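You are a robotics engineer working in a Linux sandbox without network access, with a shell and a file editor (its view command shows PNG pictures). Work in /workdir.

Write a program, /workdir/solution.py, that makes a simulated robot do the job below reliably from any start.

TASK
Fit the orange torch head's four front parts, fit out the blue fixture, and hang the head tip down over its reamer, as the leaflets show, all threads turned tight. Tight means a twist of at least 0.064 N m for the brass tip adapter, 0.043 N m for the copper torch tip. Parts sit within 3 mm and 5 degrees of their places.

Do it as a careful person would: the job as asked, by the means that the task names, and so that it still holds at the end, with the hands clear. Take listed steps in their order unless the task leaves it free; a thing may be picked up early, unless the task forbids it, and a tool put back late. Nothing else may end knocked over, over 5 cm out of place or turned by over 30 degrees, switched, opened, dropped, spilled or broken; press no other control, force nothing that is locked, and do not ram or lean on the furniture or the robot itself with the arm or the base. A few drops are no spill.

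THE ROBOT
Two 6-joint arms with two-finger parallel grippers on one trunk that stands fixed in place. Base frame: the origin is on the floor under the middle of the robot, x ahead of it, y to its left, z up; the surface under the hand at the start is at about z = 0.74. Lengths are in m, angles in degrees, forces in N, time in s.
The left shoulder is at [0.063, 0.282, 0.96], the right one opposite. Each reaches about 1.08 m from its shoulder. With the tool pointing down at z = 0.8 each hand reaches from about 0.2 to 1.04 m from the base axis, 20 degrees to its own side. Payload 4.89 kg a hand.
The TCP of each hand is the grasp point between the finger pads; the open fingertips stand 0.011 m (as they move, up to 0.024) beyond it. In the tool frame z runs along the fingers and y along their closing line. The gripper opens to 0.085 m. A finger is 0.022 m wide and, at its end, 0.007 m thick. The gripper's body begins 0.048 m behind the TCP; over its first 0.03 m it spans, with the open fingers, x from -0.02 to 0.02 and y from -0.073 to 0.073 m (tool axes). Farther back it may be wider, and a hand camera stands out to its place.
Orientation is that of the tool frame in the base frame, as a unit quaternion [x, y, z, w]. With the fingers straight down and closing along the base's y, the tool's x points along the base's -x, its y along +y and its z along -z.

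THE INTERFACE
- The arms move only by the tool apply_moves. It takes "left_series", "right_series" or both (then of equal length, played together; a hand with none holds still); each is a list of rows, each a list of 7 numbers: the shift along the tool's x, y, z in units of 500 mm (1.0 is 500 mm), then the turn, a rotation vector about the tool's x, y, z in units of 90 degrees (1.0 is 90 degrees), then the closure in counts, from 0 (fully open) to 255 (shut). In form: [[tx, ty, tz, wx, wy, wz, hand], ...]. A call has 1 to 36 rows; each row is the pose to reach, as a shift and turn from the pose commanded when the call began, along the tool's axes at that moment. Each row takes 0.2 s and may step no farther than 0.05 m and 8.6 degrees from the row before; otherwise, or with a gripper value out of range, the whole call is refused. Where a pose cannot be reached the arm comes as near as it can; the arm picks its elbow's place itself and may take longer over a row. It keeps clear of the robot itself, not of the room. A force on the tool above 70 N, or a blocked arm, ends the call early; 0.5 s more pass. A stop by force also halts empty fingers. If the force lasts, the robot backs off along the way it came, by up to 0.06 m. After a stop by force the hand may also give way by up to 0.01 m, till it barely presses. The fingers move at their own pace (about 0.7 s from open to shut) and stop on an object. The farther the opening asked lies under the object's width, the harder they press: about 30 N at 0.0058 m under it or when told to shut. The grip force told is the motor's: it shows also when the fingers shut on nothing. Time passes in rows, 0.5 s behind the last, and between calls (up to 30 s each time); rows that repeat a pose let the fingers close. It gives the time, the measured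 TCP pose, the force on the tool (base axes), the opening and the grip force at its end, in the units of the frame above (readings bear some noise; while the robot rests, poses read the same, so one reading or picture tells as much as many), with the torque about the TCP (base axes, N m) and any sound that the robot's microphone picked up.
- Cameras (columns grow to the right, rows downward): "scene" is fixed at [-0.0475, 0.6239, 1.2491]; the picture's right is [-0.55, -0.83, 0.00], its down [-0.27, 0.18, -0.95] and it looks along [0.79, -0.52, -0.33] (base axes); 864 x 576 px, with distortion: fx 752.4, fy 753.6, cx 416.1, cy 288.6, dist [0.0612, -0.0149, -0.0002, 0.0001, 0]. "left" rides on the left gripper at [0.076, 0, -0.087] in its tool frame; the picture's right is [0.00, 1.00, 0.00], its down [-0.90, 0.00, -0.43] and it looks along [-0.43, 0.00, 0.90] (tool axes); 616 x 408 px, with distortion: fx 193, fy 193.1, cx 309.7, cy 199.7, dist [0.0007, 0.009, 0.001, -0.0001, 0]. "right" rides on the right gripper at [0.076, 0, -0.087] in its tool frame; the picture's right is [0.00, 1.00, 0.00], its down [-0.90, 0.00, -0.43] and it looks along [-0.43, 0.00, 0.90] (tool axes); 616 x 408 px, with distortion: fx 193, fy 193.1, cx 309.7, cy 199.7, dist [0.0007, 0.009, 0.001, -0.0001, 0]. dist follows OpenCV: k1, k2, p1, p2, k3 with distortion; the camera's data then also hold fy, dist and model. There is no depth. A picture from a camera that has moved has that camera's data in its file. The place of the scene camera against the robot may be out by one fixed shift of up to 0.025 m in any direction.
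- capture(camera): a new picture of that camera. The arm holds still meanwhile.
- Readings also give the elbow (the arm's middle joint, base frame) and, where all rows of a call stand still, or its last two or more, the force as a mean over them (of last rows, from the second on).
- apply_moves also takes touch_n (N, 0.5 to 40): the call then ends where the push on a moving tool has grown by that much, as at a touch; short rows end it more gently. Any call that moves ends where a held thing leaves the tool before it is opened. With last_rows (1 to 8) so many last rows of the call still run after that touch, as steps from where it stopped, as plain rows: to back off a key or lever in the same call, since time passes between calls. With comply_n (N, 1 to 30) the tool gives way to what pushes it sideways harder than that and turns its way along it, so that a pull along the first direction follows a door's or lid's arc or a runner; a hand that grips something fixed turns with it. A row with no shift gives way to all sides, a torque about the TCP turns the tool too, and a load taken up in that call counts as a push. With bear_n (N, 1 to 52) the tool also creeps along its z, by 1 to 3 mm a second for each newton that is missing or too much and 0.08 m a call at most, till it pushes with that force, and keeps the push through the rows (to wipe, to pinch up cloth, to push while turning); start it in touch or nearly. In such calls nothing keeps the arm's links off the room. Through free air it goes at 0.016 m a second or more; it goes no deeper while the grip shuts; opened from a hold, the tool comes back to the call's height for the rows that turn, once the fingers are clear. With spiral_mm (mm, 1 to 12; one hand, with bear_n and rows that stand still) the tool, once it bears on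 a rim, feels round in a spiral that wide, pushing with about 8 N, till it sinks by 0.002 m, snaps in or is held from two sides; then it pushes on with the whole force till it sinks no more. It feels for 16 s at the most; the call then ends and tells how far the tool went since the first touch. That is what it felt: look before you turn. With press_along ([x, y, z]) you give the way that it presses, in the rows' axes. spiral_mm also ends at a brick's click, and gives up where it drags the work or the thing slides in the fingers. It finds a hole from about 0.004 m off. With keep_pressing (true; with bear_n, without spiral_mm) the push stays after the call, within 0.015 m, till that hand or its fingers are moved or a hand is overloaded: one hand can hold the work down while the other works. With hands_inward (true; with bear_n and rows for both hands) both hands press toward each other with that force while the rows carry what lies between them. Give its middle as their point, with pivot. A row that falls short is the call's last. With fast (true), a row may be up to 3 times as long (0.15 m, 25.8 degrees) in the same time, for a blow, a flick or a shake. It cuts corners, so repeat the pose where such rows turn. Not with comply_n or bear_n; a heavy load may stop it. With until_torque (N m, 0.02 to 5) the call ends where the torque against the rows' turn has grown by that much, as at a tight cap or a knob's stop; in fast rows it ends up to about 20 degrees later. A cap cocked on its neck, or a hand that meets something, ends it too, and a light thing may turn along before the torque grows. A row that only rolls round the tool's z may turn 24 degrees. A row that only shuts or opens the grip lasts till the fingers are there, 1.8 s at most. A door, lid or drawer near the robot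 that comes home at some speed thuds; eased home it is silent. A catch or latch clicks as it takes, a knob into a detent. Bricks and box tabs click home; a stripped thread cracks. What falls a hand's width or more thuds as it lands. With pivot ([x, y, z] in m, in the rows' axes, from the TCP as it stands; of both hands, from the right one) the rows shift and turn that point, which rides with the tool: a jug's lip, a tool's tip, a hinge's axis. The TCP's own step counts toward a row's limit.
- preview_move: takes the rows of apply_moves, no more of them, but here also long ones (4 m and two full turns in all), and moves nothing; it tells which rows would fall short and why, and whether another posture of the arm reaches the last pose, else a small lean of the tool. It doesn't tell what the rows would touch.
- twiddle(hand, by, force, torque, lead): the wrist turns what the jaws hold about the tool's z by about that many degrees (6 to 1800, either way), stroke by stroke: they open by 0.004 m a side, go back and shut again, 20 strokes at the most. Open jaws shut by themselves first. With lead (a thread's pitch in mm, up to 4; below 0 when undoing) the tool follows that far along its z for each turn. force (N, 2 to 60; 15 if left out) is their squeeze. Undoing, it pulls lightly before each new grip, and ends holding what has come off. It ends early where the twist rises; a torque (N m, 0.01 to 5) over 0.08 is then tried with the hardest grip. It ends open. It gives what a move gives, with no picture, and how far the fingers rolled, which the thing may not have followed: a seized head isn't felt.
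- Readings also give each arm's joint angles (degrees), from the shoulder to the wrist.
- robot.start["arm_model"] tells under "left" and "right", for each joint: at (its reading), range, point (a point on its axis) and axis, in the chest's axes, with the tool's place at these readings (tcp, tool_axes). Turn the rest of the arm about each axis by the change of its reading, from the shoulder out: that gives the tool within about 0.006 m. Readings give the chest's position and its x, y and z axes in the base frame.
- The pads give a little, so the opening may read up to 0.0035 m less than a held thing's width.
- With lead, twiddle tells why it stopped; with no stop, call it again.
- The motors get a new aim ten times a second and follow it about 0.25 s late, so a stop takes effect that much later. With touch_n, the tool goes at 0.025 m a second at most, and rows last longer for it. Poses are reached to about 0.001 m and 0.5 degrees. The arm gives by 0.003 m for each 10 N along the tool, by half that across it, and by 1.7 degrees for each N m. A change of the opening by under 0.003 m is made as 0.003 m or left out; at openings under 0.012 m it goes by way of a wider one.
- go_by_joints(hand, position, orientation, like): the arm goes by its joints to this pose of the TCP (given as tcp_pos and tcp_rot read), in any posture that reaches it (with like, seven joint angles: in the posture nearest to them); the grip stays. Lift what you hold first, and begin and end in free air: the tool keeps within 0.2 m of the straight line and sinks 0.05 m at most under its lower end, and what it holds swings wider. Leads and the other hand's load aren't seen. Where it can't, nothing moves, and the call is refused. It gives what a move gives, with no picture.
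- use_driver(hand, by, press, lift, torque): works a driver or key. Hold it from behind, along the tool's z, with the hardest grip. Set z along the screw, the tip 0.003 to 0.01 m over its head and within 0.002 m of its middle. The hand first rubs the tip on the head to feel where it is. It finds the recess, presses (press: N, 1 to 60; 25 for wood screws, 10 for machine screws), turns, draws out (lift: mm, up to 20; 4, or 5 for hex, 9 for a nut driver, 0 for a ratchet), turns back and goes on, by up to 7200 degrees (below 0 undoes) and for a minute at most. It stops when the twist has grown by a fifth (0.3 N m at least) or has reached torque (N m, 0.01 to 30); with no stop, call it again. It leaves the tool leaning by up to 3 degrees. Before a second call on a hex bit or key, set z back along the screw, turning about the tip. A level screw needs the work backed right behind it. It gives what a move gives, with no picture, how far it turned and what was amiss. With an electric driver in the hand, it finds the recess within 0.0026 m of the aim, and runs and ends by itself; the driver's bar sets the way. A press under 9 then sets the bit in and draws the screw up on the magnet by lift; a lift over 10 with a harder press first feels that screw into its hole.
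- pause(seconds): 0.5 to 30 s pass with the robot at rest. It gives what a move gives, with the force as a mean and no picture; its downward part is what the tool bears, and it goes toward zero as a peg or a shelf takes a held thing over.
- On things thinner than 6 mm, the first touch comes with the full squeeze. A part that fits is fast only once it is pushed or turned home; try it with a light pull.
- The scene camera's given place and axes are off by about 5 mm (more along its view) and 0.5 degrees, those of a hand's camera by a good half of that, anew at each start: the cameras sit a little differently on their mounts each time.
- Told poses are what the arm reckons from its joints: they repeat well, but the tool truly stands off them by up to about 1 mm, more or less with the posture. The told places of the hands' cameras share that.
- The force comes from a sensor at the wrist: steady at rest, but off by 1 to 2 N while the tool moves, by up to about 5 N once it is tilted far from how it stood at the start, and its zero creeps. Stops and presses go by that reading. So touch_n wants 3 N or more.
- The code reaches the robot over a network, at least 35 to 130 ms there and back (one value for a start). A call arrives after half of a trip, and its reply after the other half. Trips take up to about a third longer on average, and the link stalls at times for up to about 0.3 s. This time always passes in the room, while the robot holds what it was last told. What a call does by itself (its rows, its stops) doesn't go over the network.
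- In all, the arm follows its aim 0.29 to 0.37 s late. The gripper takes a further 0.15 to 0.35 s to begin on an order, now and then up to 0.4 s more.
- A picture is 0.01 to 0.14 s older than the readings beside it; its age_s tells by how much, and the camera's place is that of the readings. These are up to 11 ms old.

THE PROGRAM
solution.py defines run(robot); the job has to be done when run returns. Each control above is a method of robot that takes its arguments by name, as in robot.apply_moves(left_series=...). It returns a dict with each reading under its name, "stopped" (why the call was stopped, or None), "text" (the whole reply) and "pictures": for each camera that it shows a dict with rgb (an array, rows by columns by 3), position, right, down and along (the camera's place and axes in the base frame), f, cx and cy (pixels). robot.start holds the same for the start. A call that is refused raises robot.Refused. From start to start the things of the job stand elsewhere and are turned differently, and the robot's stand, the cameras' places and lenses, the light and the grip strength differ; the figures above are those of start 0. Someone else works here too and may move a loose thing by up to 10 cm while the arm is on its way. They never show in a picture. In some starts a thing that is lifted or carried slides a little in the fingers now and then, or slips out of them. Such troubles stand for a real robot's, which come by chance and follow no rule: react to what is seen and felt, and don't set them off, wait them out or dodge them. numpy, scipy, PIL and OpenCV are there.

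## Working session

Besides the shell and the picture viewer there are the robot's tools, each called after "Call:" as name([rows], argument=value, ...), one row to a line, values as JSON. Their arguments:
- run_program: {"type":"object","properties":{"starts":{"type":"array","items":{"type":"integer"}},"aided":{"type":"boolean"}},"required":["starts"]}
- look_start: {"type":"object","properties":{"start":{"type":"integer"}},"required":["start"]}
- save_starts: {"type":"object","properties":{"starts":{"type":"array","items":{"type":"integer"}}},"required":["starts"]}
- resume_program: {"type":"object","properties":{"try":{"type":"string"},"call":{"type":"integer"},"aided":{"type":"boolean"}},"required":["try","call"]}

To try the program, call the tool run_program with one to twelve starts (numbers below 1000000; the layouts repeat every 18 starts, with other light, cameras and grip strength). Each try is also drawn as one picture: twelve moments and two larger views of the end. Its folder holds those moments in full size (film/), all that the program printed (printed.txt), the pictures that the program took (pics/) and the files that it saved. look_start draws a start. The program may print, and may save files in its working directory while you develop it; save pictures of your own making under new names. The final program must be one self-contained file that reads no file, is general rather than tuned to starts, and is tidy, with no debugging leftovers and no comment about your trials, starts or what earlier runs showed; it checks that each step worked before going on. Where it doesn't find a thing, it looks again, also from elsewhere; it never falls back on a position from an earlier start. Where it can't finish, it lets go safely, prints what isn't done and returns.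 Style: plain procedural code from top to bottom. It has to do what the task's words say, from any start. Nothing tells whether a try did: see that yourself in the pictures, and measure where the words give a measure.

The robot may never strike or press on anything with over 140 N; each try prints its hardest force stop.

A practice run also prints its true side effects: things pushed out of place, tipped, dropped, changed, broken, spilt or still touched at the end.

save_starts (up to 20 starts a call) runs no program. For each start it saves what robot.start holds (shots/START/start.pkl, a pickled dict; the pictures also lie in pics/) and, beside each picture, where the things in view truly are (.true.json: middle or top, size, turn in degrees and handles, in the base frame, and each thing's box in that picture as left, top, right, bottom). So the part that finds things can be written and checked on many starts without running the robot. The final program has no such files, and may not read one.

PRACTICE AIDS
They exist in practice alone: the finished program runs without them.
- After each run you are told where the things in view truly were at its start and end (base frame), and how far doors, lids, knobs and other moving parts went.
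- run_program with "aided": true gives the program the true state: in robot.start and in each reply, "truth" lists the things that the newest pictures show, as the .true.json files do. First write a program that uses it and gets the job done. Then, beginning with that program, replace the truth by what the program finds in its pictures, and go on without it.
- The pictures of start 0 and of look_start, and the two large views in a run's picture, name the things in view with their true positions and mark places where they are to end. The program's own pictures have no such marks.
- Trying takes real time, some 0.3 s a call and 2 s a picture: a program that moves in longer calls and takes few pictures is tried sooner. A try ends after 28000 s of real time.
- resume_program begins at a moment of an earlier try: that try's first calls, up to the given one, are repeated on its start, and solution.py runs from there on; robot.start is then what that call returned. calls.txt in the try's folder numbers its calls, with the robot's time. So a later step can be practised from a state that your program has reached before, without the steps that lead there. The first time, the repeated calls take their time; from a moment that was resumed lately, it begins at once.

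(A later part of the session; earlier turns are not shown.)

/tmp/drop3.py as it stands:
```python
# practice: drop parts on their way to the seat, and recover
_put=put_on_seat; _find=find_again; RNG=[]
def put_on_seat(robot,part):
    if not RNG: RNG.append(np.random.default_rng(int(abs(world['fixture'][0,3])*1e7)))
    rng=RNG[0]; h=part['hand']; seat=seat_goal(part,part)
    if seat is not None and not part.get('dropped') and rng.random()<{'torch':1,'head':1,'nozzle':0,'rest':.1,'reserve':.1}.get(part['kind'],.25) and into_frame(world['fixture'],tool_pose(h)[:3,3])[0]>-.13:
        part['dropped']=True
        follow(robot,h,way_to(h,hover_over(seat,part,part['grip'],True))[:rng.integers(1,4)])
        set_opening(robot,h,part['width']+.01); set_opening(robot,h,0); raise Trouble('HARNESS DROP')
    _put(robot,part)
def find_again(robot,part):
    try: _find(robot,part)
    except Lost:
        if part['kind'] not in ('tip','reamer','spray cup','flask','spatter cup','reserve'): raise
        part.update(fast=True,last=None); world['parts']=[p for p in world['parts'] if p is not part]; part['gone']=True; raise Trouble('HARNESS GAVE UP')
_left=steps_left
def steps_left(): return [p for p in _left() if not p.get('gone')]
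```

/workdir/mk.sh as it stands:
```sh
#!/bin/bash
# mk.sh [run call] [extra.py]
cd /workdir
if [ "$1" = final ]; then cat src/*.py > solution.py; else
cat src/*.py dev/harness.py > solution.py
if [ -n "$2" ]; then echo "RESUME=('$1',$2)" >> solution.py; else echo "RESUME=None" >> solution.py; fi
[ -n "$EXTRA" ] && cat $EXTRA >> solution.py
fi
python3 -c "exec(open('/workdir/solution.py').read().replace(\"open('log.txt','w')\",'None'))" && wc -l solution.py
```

```bash
cd /workdir && cat src/h_*.py
```

```text
# ---------------------------------------------------------------- handling

def lose(part, place):
    part.update(frame=None, last=place, seated=False, fast=False)


def holds(hand):
    return latest[hand + "_width"] > 0.003


def held_frame(hand):
    return tool_pose(hand) @ arms[hand]["load"]["grip"]


def lower_end(kind, frame):
    return into_base(frame, UP * length_of(kind) * (frame[2, 2] < 0))


def touching(robot, hand, way, push):
    """Follow a way till the tool meets something; tells whether it did."""
    stopped = follow(robot, hand, way, touch_n=push)["stopped"]
    if stopped and "as was asked" not in stopped:
        raise Trouble(stopped)
    return bool(stopped)


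def lower(robot, hand, distance, push):
    """Go slowly straight down; tells whether the tool met something."""
    legs = max(1, int(np.ceil(distance / 0.028)))
    return any(touching(robot, hand, straight(tool_pose(hand), shifted(tool_pose(hand), -UP * distance / legs), 0.0008), push)
               for _ in range(legs))


def centre(robot, hand, point, spot):
    """Bring a point that rides on the tool over a spot, keeping its height."""
    for gain in (0.9, 0.6, 0.6):
        miss = (spot - into_base(tool_pose(hand), point)) * [1, 1, 0]
        if np.linalg.norm(miss) < 0.0005 or touching(robot, hand, [shifted(tool_pose(hand), gain * miss)], 8):
            break


def close_in(robot, hand, tool):
    """Bring the open fingers along their own line to a grasp."""
    ahead = backed(tool, max(0, -into_frame(tool, tool_pose(hand)[:3, 3])[2] - 0.02))
    pass_along(robot, hand, straight(tool_pose(hand), ahead, 0.01))
    centre(robot, hand, np.zeros(3), ahead[:3, 3])
    touching(robot, hand, straight(ahead, tool, 0.004), 6)
    if math.dist(tool_pose(hand)[:3, 3], tool[:3, 3]) > 0.003:
        pass_along(robot, hand, straight(tool_pose(hand), backed(ahead, 0.02), 0.02))
        raise Trouble("the fingers met something")


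def aim_at(view, part):
    """The pose of a part that is about to be taken, as the picture shows it unless it is on the head, and the tool's pose for that."""
    kind, tool = part["kind"], part["frame"] @ inverse(part["grip"])
    if kind in FRONT_PARTS and math.dist(part["frame"][:2, 3], seat_of(part)[:2, 3]) < 0.008:
        return part["frame"], tool
    eye, points = camera_of(view)[:3, 3], into_base(part["frame"], skin_of(kind)[0])
    hiding = [solid for solid in fixture_solids(world["fixture"])[:2] if blocked(eye, points, [solid]).mean() > 0.2]
    frame, score = resting_fit([unexplained(view, part_solids(part) + hiding)], kind, part["frame"], 0.0025)
    confirmed = part["last"] is not None and math.dist(part["last"], middle_of(kind, frame)) < 0.005
    if score < (0.5 if confirmed else 0.8) * PASSABLE.get(kind, 0.3):
        lose(part, middle_of(kind, frame))
        raise Trouble("it is no longer where it was")
    if kind == "spatter cup" or lying(frame):
        return frame, frame @ inverse(part["grip"])
    tool = shifted(tool, (frame - part["frame"])[:3, 3])
    if kind in THREADS and part["purpose"] == "seat":
        on_flats = spun(tool, wrapped(angle_about(-UP, tool[:3, 0], frame[:3, 0]), 60))
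        widths = part["width"], part["width"] + part["room"]
        if awkwardness(part["hand"], part, frame, inverse(on_flats) @ frame, widths, LIFT) < part["cost"] + 1:
            return frame, on_flats
    return frame, tool


def squeezed(kind, grip):
    """A part's pose in the tool's frame once the pads have centred and squared it."""
    axis = grip[:3, 2] if abs(grip[1, 2]) > 0.5 else unit(grip[:3, 2] * [1, 0, 1])
    return pose(middle_of(kind, grip) * [1, 0, 1] - axis * length_of(kind) / 2,
                Rotation.from_rotvec(np.cross(grip[:3, 2], axis)).as_matrix() @ grip[:3, :3])


def fit_in_hand(view, part, slide, across, along, tilt):
    """Fit a held part, taking it to have slid so far; it may be off so much across and along its axis, and tilted between the pads."""
    kind, tool, frame = part["kind"], tool_pose(part["hand"]), held_frame(part["hand"])
    axis = frame[:3, 2]
    aside = unit(np.cross(tool[:3, 1], axis)) if abs(part["grip"][1, 2]) < 0.5 else unit(np.cross(tool[:3, 2], axis))
    height = length_of(kind) if kind in HELD_BY_RIM else into_frame(frame, tool[:3, 3])[2]
    tilts = [max(tilt, 0.05)] * 2 if kind in HELD_BY_RIM else [0.004, tilt]
    return fit_part([view], kind, shifted(frame, slide * axis), [across, 0.0004, along, *tilts, 0.3 * (kind in THREADS)],
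                    pivot=pose(frame[:3, 3] + axis * height, np.c_[aside, np.cross(axis, aside), axis]))


def check_grip(view, part):
    """See how a part sits in the fingers: as before, slid along its axis, or shifted and tilted.

    It may have slid down to anywhere that it is as wide as the fingers' opening.
    """
    kind, hand = part["kind"], part["hand"]
    if not holds(hand):
        raise Trouble("it has left the fingers")
    before, width, rated = held_frame(hand), round(latest[hand + "_width"], 3), []
    end_on = abs(before[:3, 2] @ unit(middle_of(kind, before) - camera_of(view)[:3, 3])) > 0.94
    along = 0.0008 if end_on else 0.003
    slides = np.copysign(0.007, -before[2, 2]) * np.arange(-1 - length_of(kind) // 0.035, length_of(kind) / 0.007)
    slides = [slide for slide in slides if abs(slide) < 0.01 or abs(girths(kind, part["grip"] @ pose(UP * slide), width).max(initial=0) - width) < 0.0035]
    guesses = [(0.2, 0, 0.0003, 0.0008, 0.006)]
    if abs(width - part["width"]) > 0.006:
        part["width"], guesses = width, []
    for slide in [0] if end_on else slides:
        guesses += [(0.15, slide, 0.0003, along, 0.015), (0, slide, 0.003, along, 0.12)]
    for bonus, *guess in guesses:
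        frame, share = fit_in_hand(view, part, *guess)
        change = 3 * math.dist(frame[:3, 3], before[:3, 3]) + 0.008 * angle_between(frame[:3, 2], before[:3, 2])
        rated.append((bonus + share + likeness([view], kind, frame)[0] - change, frame))
    _, frame = max(rated, key=lambda one: one[0])
    part["grip"] = inverse(tool_pose(hand)) @ (head_spun_right([view], frame) if kind in HEAVY else frame)


def check_goal(part, goal, planned, way_up):
    """Make sure that the hand can still bring a part to its goal if that takes another pose than planned."""
    if remoteness(planned, goal @ inverse(part["grip"])) > 0.004 and best_goal(part, part, [goal], way_up) is None:
        raise Trouble("it has moved too far in the fingers")


def let_go(robot, part):
    hand = part["hand"]
    part["frame"], arms[hand]["load"] = held_frame(hand), None
    set_opening(robot, hand, part["width"] + LEEWAY)
    shift_by(robot, hand, -tool_pose(hand)[:3, 2] * standoff(part["kind"], part["grip"]), 0.012)


def set_down(robot, part):
    """Put a held part on a free spot of the table, upright if that can be done; at worst the fingertips touch down first."""
    hand, spots = part["hand"], free_spots(part)
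    goals = (table_goal(part, part, standing, spots + UP * gap) for gap in (0, 0.004, 0.012) for standing in (True, False))
    goal = next((goal for goal in goals if goal is not None), None)
    if goal is None:
        raise Trouble("there is no free spot for it")
    planned = goal @ inverse(part["grip"])
    travel(robot, hand, hover_over(goal, part, part["grip"], False))
    check_grip(look(robot, hand), part)
    goal = spun(goal, np.degrees(difference(goal, held_frame(hand))[5]))
    check_goal(part, goal, planned, HOVER)
    tool = goal @ inverse(part["grip"])
    touching(robot, hand, straight(tool_pose(hand), shifted(tool, UP * 0.005), 0.003, 3), 5)
    if not (lower(robot, hand, 0.012, 3) or lower(robot, hand, 0.012, 3)):
        raise Trouble("it did not meet the table")
    let_go(robot, part)
    part["frame"] = shifted(goal, np.r_[(part["frame"] - goal)[:2, 3], spots[0, 2] - lowest(goal, hull_of(part["kind"]))])


def part_of_kind(kind):
    return next(part for part in world["parts"] if part["kind"] == kind)


def seat_in_view(view, part):
    """Where the picture shows the middle of a held part's seat."""
    held = solids_of(part["kind"], held_frame(part["hand"]))
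    if part["kind"] not in GUIDES:
        frame, _ = fit_fixture(part["hand"], [view], world["fixture"], (3, 2, 1.5, 1.5), held + part_solids(), calibrate=False)
        return into_base(frame, part["seat"])
    guide = part_of_kind(GUIDES[part["kind"]])
    top = UP * length_of(guide["kind"])
    frame, _ = fit_part([view], guide["kind"], guide["frame"], [0.0015, 0.0015, 0.0002, 0.006, 0.006, 0.3 * (guide["kind"] in THREADS)],
                        held + obstacles(guide), pose(into_base(guide["frame"], top)))
    return np.r_[into_base(frame, top)[:2], seat_of(part)[2, 3]]


def feel_in(robot, part, seat, tries):
    """Lower a held part onto its seat; where it lands on the rim, lift it and try right beside. Tells whether it went on."""
    kind, hand = part["kind"], part["hand"]
    end, aim = into_frame(seat @ inverse(part["grip"]), lower_end(kind, seat)), lower_end(kind, seat)
    pass_along(robot, hand, straight(tool_pose(hand), shifted(seat, UP * (part["depth"] + 0.005)) @ inverse(part["grip"]), 0.008, 3))
    pattern = level_grid(np.arange(-6, 6.1, 0.25), np.arange(-6, 6.1, 0.25), 0).reshape(-1, 3)
    pattern = pattern[np.argsort(np.linalg.norm(pattern, axis=1))] * part["step"]
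    spots, ledge = aim + pattern, part["depth"]
    for _ in range(tries):
        centre(robot, hand, end, spots[0])
        lower(robot, hand, into_base(tool_pose(hand), end)[2] - aim[2] + 0.005, part["push"])
        reached = into_base(tool_pose(hand), end)
        if reached[2] - aim[2] < part["home"]:
            return True
        if reached[2] - aim[2] < ledge - 0.004:
            spots, ledge = reached + pattern, reached[2] - aim[2]
        for tried, apart in ((spots[0], 0.5), (reached, 0.9)):
            spots = spots[np.linalg.norm((spots - tried)[:, :2], axis=1) > apart * part["step"]]
        shift_by(robot, hand, UP * 0.004)
    return False


def take_hold(robot, part):
    kind, hand = part["kind"], part["hand"]
    before = backed(part["frame"] @ inverse(part["grip"]), standoff(kind, part["grip"]))
    travel(robot, hand, before, part["width"] + part["room"])
    view = look(robot, hand)
    check_neighbours(view, part)
    frame, tool = aim_at(view, part)
    lose(part, middle_of(kind, frame))
    close_in(robot, hand, tool)
    set_opening(robot, hand, 0)
    if abs(latest[hand + "_width"] - part["width"]) > 0.0045:
        set_opening(robot, hand, part["width"] + part["room"])
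        pass_along(robot, hand, straight(tool_pose(hand), before, 0.02))
        raise Trouble("the fingers did not close on it")
    arms[hand]["load"] = part
    part["grip"] = squeezed(kind, inverse(tool_pose(hand)) @ frame)


def pick_up(robot, part, grasp):
    part.update(grasp)
    kind, hand, frame = part["kind"], part["hand"], part["frame"]
    try:
        take_hold(robot, part)
    except Trouble:
        arms[hand]["mishaps"].append((frame @ inverse(grasp["grip"]), 0.02))
        raise
    part["grip"] = taken = inverse(tool_pose(hand)) @ fit_in_hand(look(robot, hand), part, 0, 0.001, 0.0003, 0.006)[0]
    shift_by(robot, hand, UP * LIFT, 0.007)
    if kind in HEAVY:
        check_grip(look(robot, hand), part)
        if math.dist(part["grip"][:3, 3], taken[:3, 3]) > 0.02 and not lying(frame):
            feel_in(robot, dict(world["steps"][0], hand=hand, grip=part["grip"]), frame, 24)
            let_go(robot, part)
            raise Trouble("it slid in the fingers")


def put_on_seat(robot, part):
    kind, hand = part["kind"], part["hand"]
    seat = seat_goal(part, part)
    if seat is None:
        raise Trouble("the hand cannot get to its seat")
    planned = seat @ inverse(part["grip"])
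    travel(robot, hand, hover_over(seat, part, part["grip"], True))
    part["yaw"] = angle_about(UP, -EX, tool_pose(hand)[:3, 0] * [1, 1, 0])
    world["clicked"] = False
    for tries in (6, 10, 24):
        view = look(robot, hand)
        check_grip(view, part)
        spin = np.degrees(difference(seat, held_frame(hand))[5])
        seat = pose(seat_in_view(view, part), spun(seat, spin - wrapped(spin, PERIODS.get(kind, 1e-6)))[:3, :3])
        check_goal(part, seat, planned, part["depth"])
        if kind in THREADS and tilt_of(part["grip"]) < 176:
            raise Trouble("it sits askew in the fingers")
        if feel_in(robot, part, seat, tries):
            break
        shift_by(robot, hand, UP * (hover_over(seat, part, part["grip"], True) - tool_pose(hand))[2, 3], 0.008)
    else:
        raise Trouble("it would not go onto its seat")
    part["seated"] = True
    if kind in THREADS:
        note(robot.twiddle(hand=hand, by=300, force=20, torque=THREADS[kind], lead=PITCH))
    let_go(robot, part)


def seen_on_seat(view, part):
    """Tell whether a picture shows a part on its seat, and if so note where exactly."""
    kind = part["kind"]
    frame, share = fit_part([view], kind, part["frame"], [0.001, 0.001, 0.0005, 0.01, 0.01, 0.3 * (kind in THREADS)], obstacles(part))
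    seen = share > 0.38 and likeness([view], kind, frame)[0] > 0.8 * PASSABLE.get(kind, 0.3)
    if seen:
        part["frame"] = frame
    return seen


def check_seat(robot, part):
    """Look, if need be from several sides, whether a part sits on its seat; if a front part does not, check the head first."""
    middle = middle_of(part["kind"], part["frame"])
    if not (seen_on_seat(look(robot, part["hand"]), part)
            or any(seen_on_seat(view, part) for view in look_round(robot, middle, 0.13 + 0.5 * length_of(part["kind"])))):
        if part["kind"] in FRONT_PARTS:
            check_seat(robot, part_of_kind("head"))
        lose(part, middle)
        raise Trouble("the %s is not on its seat" % part["kind"])


def above(part, height, width):
    """The tool's pose with the fingertips at a height on a seated part's axis."""
    return pose(into_base(part["frame"], UP * height) + UP * fingertip(width), tool_axes(part["yaw"]))


def screw_tight(robot, part):
    """Turn a seated part till a fresh grip meets the full twist at once; tells whether its thread took at all."""
    kind, hand = part["kind"], part["hand"]
    tool = above(part, GRIPS[kind][1] * MM - 0.008, part["width"])
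    travel(robot, hand, backed(tool, 0.05), part["width"] + LEEWAY)
    close_in(robot, hand, tool)
    took = tight = False
    for rounds in range(5):
        if not tight and (took or rounds < 2):
            reply = note(robot.twiddle(hand=hand, by=900, force=20, torque=THREADS[kind], lead=PITCH))
            took |= bool(reply["stopped"])
            tight = "torque asked" in (reply["stopped"] or "") and reply["fingers rolled"] < 60
    set_opening(robot, hand, part["width"] + LEEWAY)
    shift_by(robot, hand, UP * 0.05, 0.012)
    if took and not tight:
        raise Trouble("its thread did not come tight")
    return took


def press_home(robot, part):
    """Push a seated part down with the fingertips, then ease off and open, so that nothing is pinched; tells whether it clicked."""
    kind, hand = part["kind"], part["hand"]
    tool = above(part, length_of(kind), CLICKS[kind])
    travel(robot, hand, backed(tool, 0.016), CLICKS[kind])
    centre(robot, hand, UP * fingertip(CLICKS[kind]), tool[:3, 3])
    if lower(robot, hand, 0.028, 4):
        for push in (22, 32):
            if not world["clicked"]:
                follow(robot, hand, [tool_pose(hand)] * 10, bear_n=push)
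    proud = tool_pose(hand)[2, 3] - fingertip(CLICKS[kind]) - length_of(kind) - seat_of(part)[2, 3]
    follow(robot, hand, [shifted(tool_pose(hand), UP * GIVE * max(0, latest[hand + "_contact_force"][2]))])
    set_opening(robot, hand, CLICKS[kind] + LEEWAY)
    shift_by(robot, hand, UP * 0.045, 0.012)
    if world["clicked"] and abs(proud) > 0.004:
        raise Trouble("it is not right home")
    return world["clicked"]


def neighbours(part):
    """The loose parts near enough to a part to be in the hand's way, the nearest first."""
    hull = into_base(part["frame"], hull_of(part["kind"])[:, :3])
    loose = [one for one in world["parts"] if one is not part and one["frame"] is not None and not one["seated"]]
    apart = [min(distance_to(solid, hull).min() for solid in solids_of(one["kind"], one["frame"])) for one in loose]
    return [loose[k] for k in np.argsort(apart) if apart[k] < 0.07]


def fetch(robot, part):
    """Bring a part to its seat, or to where it is easier to take; if it is hemmed in, move a neighbour away."""
    for one in [part] + neighbours(part):
        grasp = choose_grasp(one, one is part)
        if grasp is not None:
            pick_up(robot, one, grasp)
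            (put_on_seat if grasp["purpose"] == "seat" else set_down)(robot, one)
            return
    lose(part, middle_of(part["kind"], part["frame"]))
    raise Trouble("no hand can take hold of it")


def fit(robot, part):
    """Do what is still to be done for one part, once all that has gone astray is found.

    A part that will not screw or click onto its seat has to come off again; if it fits there either way, it is upside down.
    """
    kind = part["kind"]
    for one in easiest_first():
        if one["frame"] is None and (one is part or one["last"] is not None):
            find_again(robot, one)
    if not part["seated"]:
        fetch(robot, part)
    if not part["seated"]:
        return
    if kind in THREADS or kind in CLICKS:
        travel(robot, part["hand"], above(part, length_of(kind) + HOVER, part["width"]))
        check_seat(robot, part)
        if not (screw_tight if kind in THREADS else press_home)(robot, part):
            part.update(seated=False, frame=end_for_end(kind, part["frame"]) if kind in EITHER_WAY else part["frame"])
            raise Trouble("it did not take on its seat")
    part["frame"][2, 3] = min(part["frame"][2, 3], seat_of(part)[2, 3])
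    check_seat(robot, part)
    part.update(fast=True, shaken=False)


def free_hands(robot):
    """After trouble: set down what is still held, and note where something has been dropped."""
    for hand in HANDS:
        part = arms[hand]["load"]
        if part is not None:
            note(robot.pause(seconds=1.0))
            if holds(hand):
                shift_by(robot, hand, UP * (part["depth"] + 0.02), 0.008)
                check_grip(look(robot, hand), part)
                set_down(robot, part)
                continue
            frame, seat, arms[hand]["load"] = held_frame(hand), seat_of(part)[:3, 3], None
            lose(part, middle_of(part["kind"], frame))
            for one in world["parts"]:
                one["shaken"] |= part["kind"] in HEAVY and one["kind"] not in CLICKS
            if math.dist(frame[:2, 3], seat[:2]) < 0.006:
                part.update(frame=pose(seat + UP * part["home"] / 2, frame[:3, :3]), seated=True)


def put_straight_down(robot):
    """Leave what a hand still holds on whatever is below it."""
    for hand in HANDS:
        if arms[hand]["load"] is not None:
            lower(robot, hand, tool_pose(hand)[2, 3] - TABLE, 4)
            let_go(robot, arms[hand]["load"])


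def park_both(robot):
    for hand in HANDS:
        park(robot, hand)


# ---------------------------------------------------------------- the job

def prepare(robot):
    latest.update(robot.start)
    learn_arms(robot.start)
    for hand in HANDS:
        arms[hand]["parked"] = parked_solids(hand)
    steps = [{"kind": kind, "seat": np.array(seat) * MM, "depth": depth * MM, "home": home * MM, "step": step * MM, "push": push,
              "frame": None, "last": None, "hand": "left", "yaw": 0, "tries": 0, "searches": 0,
              "seated": False, "fast": False, "shaken": False}
             for kind, seat, depth, home, step, push in JOB]
    world.update(steps=steps, parts=steps[:-1], leaflets=[], clicked=False)


def steps_left():
    """The parts that are not yet in place, or that a heavy fall may have knocked out of it."""
    caged = "reamer" if part_of_kind("rest")["seated"] else None
    return [part for part in world["steps"] if not part["fast"] or (part["shaken"] and part["kind"] != caged)]


def begin_step(part):
    for hand in HANDS:
        arms[hand]["mishaps"] = []
    if part["kind"] == "torch":
        part["frame"] = world["steps"][0]["frame"]
        world["parts"] = world["steps"][5:]


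def do_steps(robot):
    """Work on the first step that is left, till there is none."""
    head = world["steps"][0]
    if head["frame"] is not None and math.dist(head["frame"][:3, 3], seat_of(head)[:3, 3]) < 0.004:
        head.update(seated=True, fast=True)
    while steps_left():
        part = steps_left()[0]
        if part["tries"] == 0:
            begin_step(part)
        if part["tries"] == 16:
            raise Trouble("the %s could not be fitted" % part["kind"])
        part["tries"] += 1
        try:
            free_hands(robot)
            fit(robot, steps_left()[0])
        except Lost:
            raise
        except (Trouble, robot.Refused) as trouble:
            print("%s: %s" % (part["kind"], trouble))


def run(robot):
    prepare(robot)
    try:
        survey(robot)
        do_steps(robot)
    except (Trouble, robot.Refused) as trouble:
        print("Stopped:", trouble)
    for clear in (free_hands, put_straight_down, park_both):
        try:
            clear(robot)
        except (Trouble, robot.Refused) as trouble:
            print("While clearing the hands:", trouble)
    left = [part["kind"] for part in steps_left()]
    print("Not known to be in place: " + ", ".join(left) if left else "All done.")
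```

```bash
cd /workdir && cat /tmp/stop2.py && sed "s/{'torch':1,'head':1,'nozzle':0,'rest':.1,'reserve':.1}.get(part\['kind'\],.25)/{'adapter':1,'diffuser':1,'tip':1}.get(part['kind'],0)/" /tmp/drop3.py > /tmp/drop4.py && cat /tmp/stop2.py >> /tmp/drop4.py && grep -n "adapter" /tmp/drop4.py && EXTRA=/tmp/drop4.py ./mk.sh
```

```text
_fit=fit
def fit(robot,part):
    if part['kind']=='nozzle': raise Lost('stop here')
    _fit(robot,part)
6:    if seat is not None and not part.get('dropped') and rng.random()<{'adapter':1,'diffuser':1,'tip':1}.get(part['kind'],0) and into_frame(world['fixture'],tool_pose(h)[:3,3])[0]>-.13:
2149 solution.py
```

Call:
run_program(starts=[56,57,58,59,60,61,62,63], aided=true)

```text
start 56: the program ran to its end; ended at 672 s after 215 calls; force stops 0; side effects: none; picture: runs/035_start56/film.png
truly, at the start (base frame, m): reamer middle [0.785, 0.127, 0.753], turned -25.0 degrees; head rest middle [0.858, -0.44, 0.8], turned -8.0 degrees; small oil flask middle [0.899, -0.06, 0.786], turned -60.0 degrees; yellow spatter cup middle [0.868, -0.203, 0.757], turned -43.0 degrees; silver reserve nozzle middle [0.591, -0.388, 0.776], turned 67.0 degrees; silver reserve nozzle middle [0.686, -0.504, 0.776], turned -92.0 degrees; silver reserve nozzle middle [0.77, -0.446, 0.776], turned -48.0 degrees; orange torch head middle [0.725, 0.035, 0.853], turned -90.0 degrees; brass spray cup middle [0.59, -0.1, 0.753], turned -118.0 degrees; brass tip adapter middle [0.581, -0.189, 0.756], turned -63.0 degrees; white gas diffuser middle [0.848, -0.001, 0.751], turned 6.0 degrees; copper torch tip middle [0.81, 0.15, 0.745], turned 11.0 degrees; copper torch nozzle middle [0.624, -0.008, 0.776], turned 140.0 degrees
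truly, at the end (base frame, m): reamer middle [0.785, 0.127, 0.753], turned -25.0 degrees; head rest middle [0.858, -0.44, 0.8], turned -8.0 degrees; small oil flask middle [0.899, -0.06, 0.786], turned -60.0 degrees; yellow spatter cup middle [0.868, -0.203, 0.757], turned -43.0 degrees; silver reserve nozzle middle [0.591, -0.388, 0.776], turned 67.0 degrees; silver reserve nozzle middle [0.686, -0.504, 0.776], turned -92.0 degrees; silver reserve nozzle middle [0.77, -0.446, 0.776], turned -48.0 degrees; orange torch head middle [0.725, 0.035, 0.853], turned -92.0 degrees; brass spray cup middle [0.59, -0.1, 0.753], turned -118.0 degrees; brass tip adapter middle [0.725, 0.035, 0.958], turned -48.0 degrees; white gas diffuser middle [0.725, 0.035, 0.953], turned -59.0 degrees; copper torch tip middle [0.725, 0.035, 0.982], turned 168.0 degrees; copper torch nozzle middle [0.624, -0.008, 0.776], turned 140.0 degrees
diffuser: HARNESS DROP #91
Stopped: stop here #214
Not known to be in place: nozzle, reamer, rest, spray cup, flask, spatter cup, reserve, reserve, reserve, torc #215

start 57: the program ran to its end; ended at 654 s after 235 calls; force stops 0; side effects: none; picture: runs/035_start57/film.png
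truly, at the start (base frame, m): reamer middle [0.771, 0.205, 0.759], turned 35.0 degrees; head rest middle [0.839, -0.211, 0.8], turned 33.0 degrees; small oil flask middle [0.607, -0.33, 0.786], turned 158.0 degrees; yellow spatter cup middle [0.921, 0.0, 0.757], turned 121.0 degrees; silver reserve nozzle middle [0.541, -0.08, 0.776], turned -103.0 degrees; silver reserve nozzle middle [0.622, -0.466, 0.776], turned 150.0 degrees; silver reserve nozzle middle [0.703, -0.382, 0.776], turned 71.0 degrees; orange torch head middle [0.725, 0.135, 0.853], turned -90.0 degrees; brass spray cup middle [0.607, -0.097, 0.753], turned -26.0 degrees; brass tip adapter middle [0.762, 0.402, 0.756], turned -123.0 degrees; white gas diffuser middle [0.653, 0.269, 0.751], turned 61.0 degrees; copper torch tip middle [0.78, 0.325, 0.766], turned -90.0 degrees; copper torch nozzle middle [0.59, 0.344, 0.776], turned 45.0 degrees
truly, at the end (base frame, m): reamer middle [0.771, 0.205, 0.759], turned 35.0 degrees; head rest middle [0.839, -0.211, 0.8], turned 33.0 degrees; small oil flask middle [0.607, -0.33, 0.786], turned 158.0 degrees; yellow spatter cup middle [0.921, 0.0, 0.757], turned 121.0 degrees; silver reserve nozzle middle [0.541, -0.08, 0.776], turned -103.0 degrees; silver reserve nozzle middle [0.622, -0.466, 0.776], turned 150.0 degrees; silver reserve nozzle middle [0.703, -0.382, 0.776], turned 71.0 degrees; orange torch head middle [0.725, 0.135, 0.853], turned -92.0 degrees; brass spray cup middle [0.607, -0.097, 0.753], turned -26.0 degrees; brass tip adapter middle [0.725, 0.135, 0.958], turned -107.0 degrees; white gas diffuser middle [0.725, 0.135, 0.953], turned 112.0 degrees; copper torch tip middle [0.725, 0.135, 0.982], turned 136.0 degrees
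adapter: HARNESS DROP #64
diffuser: HARNESS DROP #117
tip: HARNESS DROP #183
Stopped: stop here #234
Not known to be in place: nozzle, reamer, rest, spray cup, flask, spatter cup, reserve, reserve, reserve, torc #235

start 58: the program ran to its end; ended at 656 s after 224 calls; force stops 0; side effects: none; picture: runs/035_start58/film.png
truly, at the start (base frame, m): reamer middle [0.736, 0.17, 0.759], turned 121.0 degrees; head rest middle [0.692, -0.02, 0.8], turned -121.0 degrees; small oil flask middle [0.443, -0.07, 0.786], turned 172.0 degrees; yellow spatter cup middle [0.469, -0.304, 0.757], turned 91.0 degrees; silver reserve nozzle middle [0.615, -0.382, 0.776], turned 2.0 degrees; silver reserve nozzle middle [0.565, -0.348, 0.776], turned 2.0 degrees; silver reserve nozzle middle [0.698, -0.29, 0.776], turned -133.0 degrees; orange torch head middle [0.478, 0.287, 0.766], turned 39.0 degrees; brass spray cup middle [0.474, -0.224, 0.753], turned -166.0 degrees; brass tip adapter middle [0.443, 0.328, 0.746], turned 105.0 degrees; white gas diffuser middle [0.424, 0.025, 0.751], turned -92.0 degrees; copper torch tip middle [0.63, 0.325, 0.766], turned -90.0 degrees; copper torch nozzle middle [0.724, 0.229, 0.776], turned 54.0 degrees; fixture leaflet middle [0.864, -0.34, 0.873], turned -94.0 degrees
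truly, at the end (base frame, m): reamer middle [0.736, 0.17, 0.759], turned 121.0 degrees; head rest middle [0.692, -0.02, 0.8], turned -121.0 degrees; small oil flask middle [0.443, -0.07, 0.786], turned 172.0 degrees; yellow spatter cup middle [0.469, -0.304, 0.757], turned 91.0 degrees; silver reserve nozzle middle [0.615, -0.382, 0.776], turned 2.0 degrees; silver reserve nozzle middle [0.565, -0.348, 0.776], turned 2.0 degrees; silver reserve nozzle middle [0.698, -0.29, 0.776], turned -133.0 degrees; orange torch head middle [0.575, 0.135, 0.853], turned -152.0 degrees; brass spray cup middle [0.474, -0.224, 0.753], turned -166.0 degrees; brass tip adapter middle [0.575, 0.135, 0.958], turned 73.0 degrees; white gas diffuser middle [0.575, 0.135, 0.953], turned -62.0 degrees; copper torch tip middle [0.575, 0.135, 0.982], turned -104.0 degrees; copper torch nozzle middle [0.724, 0.229, 0.776], turned 54.0 degrees
tip: HARNESS DROP #186
Stopped: stop here #223
Not known to be in place: nozzle, reamer, rest, spray cup, flask, spatter cup, reserve, reserve, reserve, torc #224

start 59: the program ran to its end; ended at 627 s after 230 calls; force stops 0; side effects: none; picture: runs/035_start59/film.png
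truly, at the start (base frame, m): reamer middle [0.73, 0.225, 0.763], turned -90.0 degrees; head rest middle [0.548, -0.102, 0.8], turned 35.0 degrees; small oil flask middle [0.686, -0.555, 0.786], turned 0.0 degrees; yellow spatter cup middle [0.614, -0.377, 0.757], turned 56.0 degrees; silver reserve nozzle middle [0.546, -0.272, 0.776], turned -107.0 degrees; silver reserve nozzle middle [0.534, 0.028, 0.776], turned -137.0 degrees; silver reserve nozzle middle [0.745, -0.371, 0.776], turned -21.0 degrees; orange torch head middle [0.642, 0.298, 0.766], turned 159.0 degrees; brass spray cup middle [0.485, -0.266, 0.753], turned 26.0 degrees; brass tip adapter middle [0.627, 0.38, 0.756], turned -159.0 degrees; white gas diffuser middle [0.58, 0.278, 0.751], turned 174.0 degrees; copper torch tip middle [0.738, 0.309, 0.754], turned 72.0 degrees; copper torch nozzle middle [0.57, 0.095, 0.776], turned -72.0 degrees; fixture leaflet middle [0.976, -0.263, 0.873], turned -86.0 degrees
truly, at the end (base frame, m): reamer middle [0.73, 0.225, 0.763], turned -90.0 degrees; head rest middle [0.548, -0.102, 0.8], turned 35.0 degrees; small oil flask middle [0.686, -0.555, 0.786], turned 0.0 degrees; yellow spatter cup middle [0.614, -0.377, 0.757], turned 56.0 degrees; silver reserve nozzle middle [0.546, -0.272, 0.776], turned -107.0 degrees; silver reserve nozzle middle [0.534, 0.028, 0.776], turned -137.0 degrees; silver reserve nozzle middle [0.745, -0.371, 0.776], turned -21.0 degrees; orange torch head middle [0.675, 0.085, 0.853], turned 88.0 degrees; brass spray cup middle [0.485, -0.266, 0.753], turned 26.0 degrees; brass tip adapter middle [0.675, 0.085, 0.958], turned 162.0 degrees; white gas diffuser middle [0.675, 0.085, 0.953], turned -151.0 degrees; copper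 torch tip middle [0.675, 0.085, 0.982], turned 97.0 degrees; copper torch nozzle middle [0.57, 0.095, 0.776], turned -72.0 degrees
adapter: HARNESS DROP #83
diffuser: HARNESS DROP #132
tip: it has moved too far in the fingers #196
Stopped: stop here #229
Not known to be in place: nozzle, reamer, rest, spray cup, flask, spatter cup, reserve, reserve, reserve, torc #230

start 60: the program ran to its end; ended at 995 s after 319 calls; force stops 0; side effects: none; picture: runs/035_start60/film.png
truly, at the start (base frame, m): reamer middle [0.68, 0.375, 0.763], turned -90.0 degrees; head rest middle [0.77, -0.041, 0.8], turned 96.0 degrees; small oil flask middle [0.536, -0.171, 0.786], turned -40.0 degrees; yellow spatter cup middle [0.612, -0.348, 0.757], turned -170.0 degrees; silver reserve nozzle middle [0.465, 0.263, 0.776], turned 100.0 degrees; silver reserve nozzle middle [0.534, -0.239, 0.776], turned 170.0 degrees; silver reserve nozzle middle [0.501, -0.059, 0.776], turned -176.0 degrees; orange torch head middle [0.598, 0.427, 0.766], turned -178.0 degrees; brass spray cup middle [0.499, 0.142, 0.753], turned -26.0 degrees; brass tip adapter middle [0.561, 0.412, 0.756], turned 164.0 degrees; white gas diffuser middle [0.769, 0.544, 0.751], turned 122.0 degrees; copper torch tip middle [0.666, 0.464, 0.754], turned -25.0 degrees; copper torch nozzle middle [0.763, 0.234, 0.776], turned -38.0 degrees; torch head leaflet middle [0.917, 0.44, 0.873], turned -94.0 degrees
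truly, at the end (base frame, m): reamer middle [0.68, 0.375, 0.763], turned -90.0 degrees; head rest middle [0.77, -0.041, 0.8], turned 96.0 degrees; small oil flask middle [0.536, -0.171, 0.786], turned -40.0 degrees; yellow spatter cup middle [0.612, -0.348, 0.757], turned -170.0 degrees; silver reserve nozzle middle [0.465, 0.263, 0.776], turned 100.0 degrees; silver reserve nozzle middle [0.534, -0.239, 0.776], turned 170.0 degrees; silver reserve nozzle middle [0.501, -0.059, 0.776], turned -176.0 degrees; orange torch head middle [0.625, 0.235, 0.853], turned 88.0 degrees; brass spray cup middle [0.499, 0.142, 0.753], turned -26.0 degrees; brass tip adapter middle [0.625, 0.235, 0.958], turned -34.0 degrees; white gas diffuser middle [0.625, 0.235, 0.953], turned 135.0 degrees; copper torch tip middle [0.625, 0.235, 0.982], turned 46.0 degrees; copper torch nozzle middle [0.763, 0.234, 0.776], turned -38.0 degrees
head: the hand cannot get to its seat #67
adapter: HARNESS DROP #102
adapter: it did not take on its seat #154
diffuser: HARNESS DROP #219
tip: HARNESS DROP #266
Stopped: stop here #318
Not known to be in place: nozzle, reamer, rest, spray cup, flask, spatter cup, reserve, reserve, reserve, torc #319

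start 61: the program ran to its end; ended at 1655 s after 614 calls; force stops 0; side effects: none; picture: runs/035_start61/film.png
truly, at the start (base frame, m): reamer middle [0.697, 0.23, 0.752], turned 21.0 degrees; head rest middle [0.545, -0.33, 0.8], turned 79.0 degrees; small oil flask middle [0.455, -0.358, 0.786], turned -136.0 degrees; yellow spatter cup middle [0.647, -0.262, 0.757], turned 151.0 degrees; silver reserve nozzle middle [0.789, -0.04, 0.776], turned 81.0 degrees; silver reserve nozzle middle [0.731, -0.296, 0.776], turned 114.0 degrees; silver reserve nozzle middle [0.637, -0.445, 0.776], turned 121.0 degrees; orange torch head middle [0.625, 0.135, 0.853], turned -90.0 degrees; brass spray cup middle [0.432, -0.082, 0.753], turned -24.0 degrees; brass tip adapter middle [0.812, 0.207, 0.756], turned 97.0 degrees; white gas diffuser middle [0.502, 0.054, 0.751], turned -140.0 degrees; copper torch tip middle [0.68, 0.325, 0.766], turned -90.0 degrees; copper torch nozzle middle [0.513, 0.249, 0.776], turned -80.0 degrees; torch head leaflet middle [0.96, 0.33, 0.873], turned -89.0 degrees
truly, at the end (base frame, m): reamer middle [0.697, 0.23, 0.752], turned 21.0 degrees; head rest middle [0.545, -0.33, 0.8], turned 79.0 degrees; small oil flask middle [0.455, -0.358, 0.786], turned -136.0 degrees; yellow spatter cup middle [0.647, -0.262, 0.757], turned 151.0 degrees; silver reserve nozzle middle [0.789, -0.04, 0.776], turned 81.0 degrees; silver reserve nozzle middle [0.731, -0.296, 0.776], turned 114.0 degrees; silver reserve nozzle middle [0.637, -0.445, 0.776], turned 121.0 degrees; orange torch head middle [0.625, 0.135, 0.853], turned -92.0 degrees; brass spray cup middle [0.432, -0.082, 0.753], turned -24.0 degrees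; brass tip adapter middle [0.625, 0.135, 0.958], turned 89.0 degrees; white gas diffuser middle [0.022, -0.168, 0.056], turned -59.0 degrees; copper torch tip middle [0.68, 0.325, 0.766], turned -90.0 degrees; copper torch nozzle middle [0.45, 0.032, 0.776], turned -116.0 degrees
adapter: HARNESS DROP #57
diffuser: HARNESS DROP #111
diffuser: stopped in row 11 (left hand): the held thing left the tool; the commanded pose is now the measured  #148
diffuser: it is no longer where it was #164
diffuser: it is no longer where it was #217
diffuser: it is no longer where it was #252
diffuser: it is no longer where it was #286
diffuser: it is no longer where it was #338
diffuser: it is no longer where it was #372
diffuser: it is no longer where it was #413
diffuser: it is no longer where it was #465
diffuser: it is no longer where it was #506
diffuser: it is no longer where it was #547
diffuser: it is no longer where it was #600
diffuser: no hand can take hold of it #613
Stopped: the diffuser could not be fitted #613
Not known to be in place: diffuser, tip, nozzle, reamer, rest, spray cup, flask, spatter cup, reserve, reserve #614

start 62: the program ran to its end; ended at 736 s after 347 calls; force stops 0; side effects: none; picture: runs/035_start62/film.png
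truly, at the start (base frame, m): reamer middle [0.48, 0.325, 0.763], turned -90.0 degrees; head rest middle [0.449, -0.222, 0.8], turned -116.0 degrees; small oil flask middle [0.221, -0.083, 0.786], turned 167.0 degrees; yellow spatter cup middle [0.363, -0.316, 0.757], turned -88.0 degrees; silver reserve nozzle middle [0.331, -0.2, 0.776], turned 47.0 degrees; silver reserve nozzle middle [0.533, -0.433, 0.776], turned -116.0 degrees; silver reserve nozzle middle [0.522, -0.275, 0.776], turned -115.0 degrees; orange torch head middle [0.444, 0.266, 0.837], turned 84.0 degrees; brass spray cup middle [0.582, -0.237, 0.753], turned -88.0 degrees; brass tip adapter middle [0.518, 0.122, 0.756], turned 63.0 degrees; copper torch tip middle [0.48, 0.375, 0.766], turned -90.0 degrees; copper torch nozzle middle [0.54, 0.267, 0.776], turned 119.0 degrees; fixture leaflet middle [0.736, -0.228, 0.873], turned -92.0 degrees; torch head leaflet middle [0.718, 0.346, 0.873], turned -98.0 degrees
truly, at the end (base frame, m): reamer middle [0.48, 0.325, 0.763], turned -90.0 degrees; head rest middle [0.449, -0.222, 0.8], turned -116.0 degrees; small oil flask middle [0.221, -0.083, 0.786], turned 167.0 degrees; yellow spatter cup middle [0.363, -0.316, 0.757], turned -88.0 degrees; silver reserve nozzle middle [0.331, -0.2, 0.776], turned 47.0 degrees; silver reserve nozzle middle [0.533, -0.433, 0.776], turned -116.0 degrees; silver reserve nozzle middle [0.522, -0.275, 0.776], turned -115.0 degrees; orange torch head middle [0.425, 0.185, 0.853], turned 88.0 degrees; brass spray cup middle [0.582, -0.237, 0.753], turned -88.0 degrees; brass tip adapter middle [0.425, 0.185, 0.958], turned -18.0 degrees; white gas diffuser middle [0.595, 0.064, 0.75], turned -110.0 degrees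; copper torch tip middle [0.48, 0.375, 0.766], turned -90.0 degrees; copper torch nozzle middle [0.54, 0.267, 0.776], turned 119.0 degrees
adapter: HARNESS DROP #66
diffuser: HARNESS DROP #116
Stopped: the diffuser could not be fitted #346
Not known to be in place: diffuser, tip, nozzle, reamer, rest, spray cup, flask, spatter cup, reserve, reserve #347

start 63: the program ran to its end; ended at 598 s after 187 calls; force stops 0; side effects: none; picture: runs/035_start63/film.png
truly, at the start (base frame, m): reamer middle [0.79, 0.221, 0.759], turned 129.0 degrees; head rest middle [0.888, -0.003, 0.8], turned -54.0 degrees; small oil flask middle [0.751, -0.278, 0.786], turned -110.0 degrees; yellow spatter cup middle [0.843, -0.271, 0.757], turned 0.0 degrees; silver reserve nozzle middle [0.629, 0.072, 0.776], turned 137.0 degrees; silver reserve nozzle middle [0.63, -0.159, 0.776], turned -119.0 degrees; silver reserve nozzle middle [0.613, -0.001, 0.776], turned 168.0 degrees; orange torch head middle [0.775, 0.135, 0.853], turned -90.0 degrees; brass spray cup middle [0.816, -0.326, 0.753], turned -98.0 degrees; brass tip adapter middle [0.567, 0.179, 0.756], turned 93.0 degrees; white gas diffuser middle [0.638, 0.196, 0.751], turned 5.0 degrees; copper torch tip middle [0.83, 0.325, 0.766], turned -90.0 degrees; copper torch nozzle middle [0.764, 0.457, 0.776], turned 82.0 degrees
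truly, at the end (base frame, m): reamer middle [0.773, 0.252, 0.753], turned -90.0 degrees; head rest middle [0.888, -0.003, 0.8], turned -54.0 degrees; small oil flask middle [0.751, -0.278, 0.786], turned -110.0 degrees; yellow spatter cup middle [0.843, -0.271, 0.757], turned 0.0 degrees; silver reserve nozzle middle [0.629, 0.072, 0.776], turned 137.0 degrees; silver reserve nozzle middle [0.63, -0.159, 0.776], turned -119.0 degrees; silver reserve nozzle middle [0.613, -0.001, 0.776], turned 168.0 degrees; orange torch head middle [0.775, 0.135, 0.853], turned -92.0 degrees; brass spray cup middle [0.816, -0.326, 0.753], turned -98.0 degrees; brass tip adapter middle [0.775, 0.135, 0.958], turned 116.0 degrees; white gas diffuser middle [0.775, 0.135, 0.953], turned 49.0 degrees; copper torch tip middle [0.775, 0.135, 0.982], turned -78.0 degrees; copper torch nozzle middle [0.764, 0.457, 0.776], turned 82.0 degrees
tip: HARNESS DROP #125
Stopped: stop here #186
Not known to be in place: nozzle, reamer, rest, spray cup, flask, spatter cup, reserve, reserve, reserve, torc #187
```

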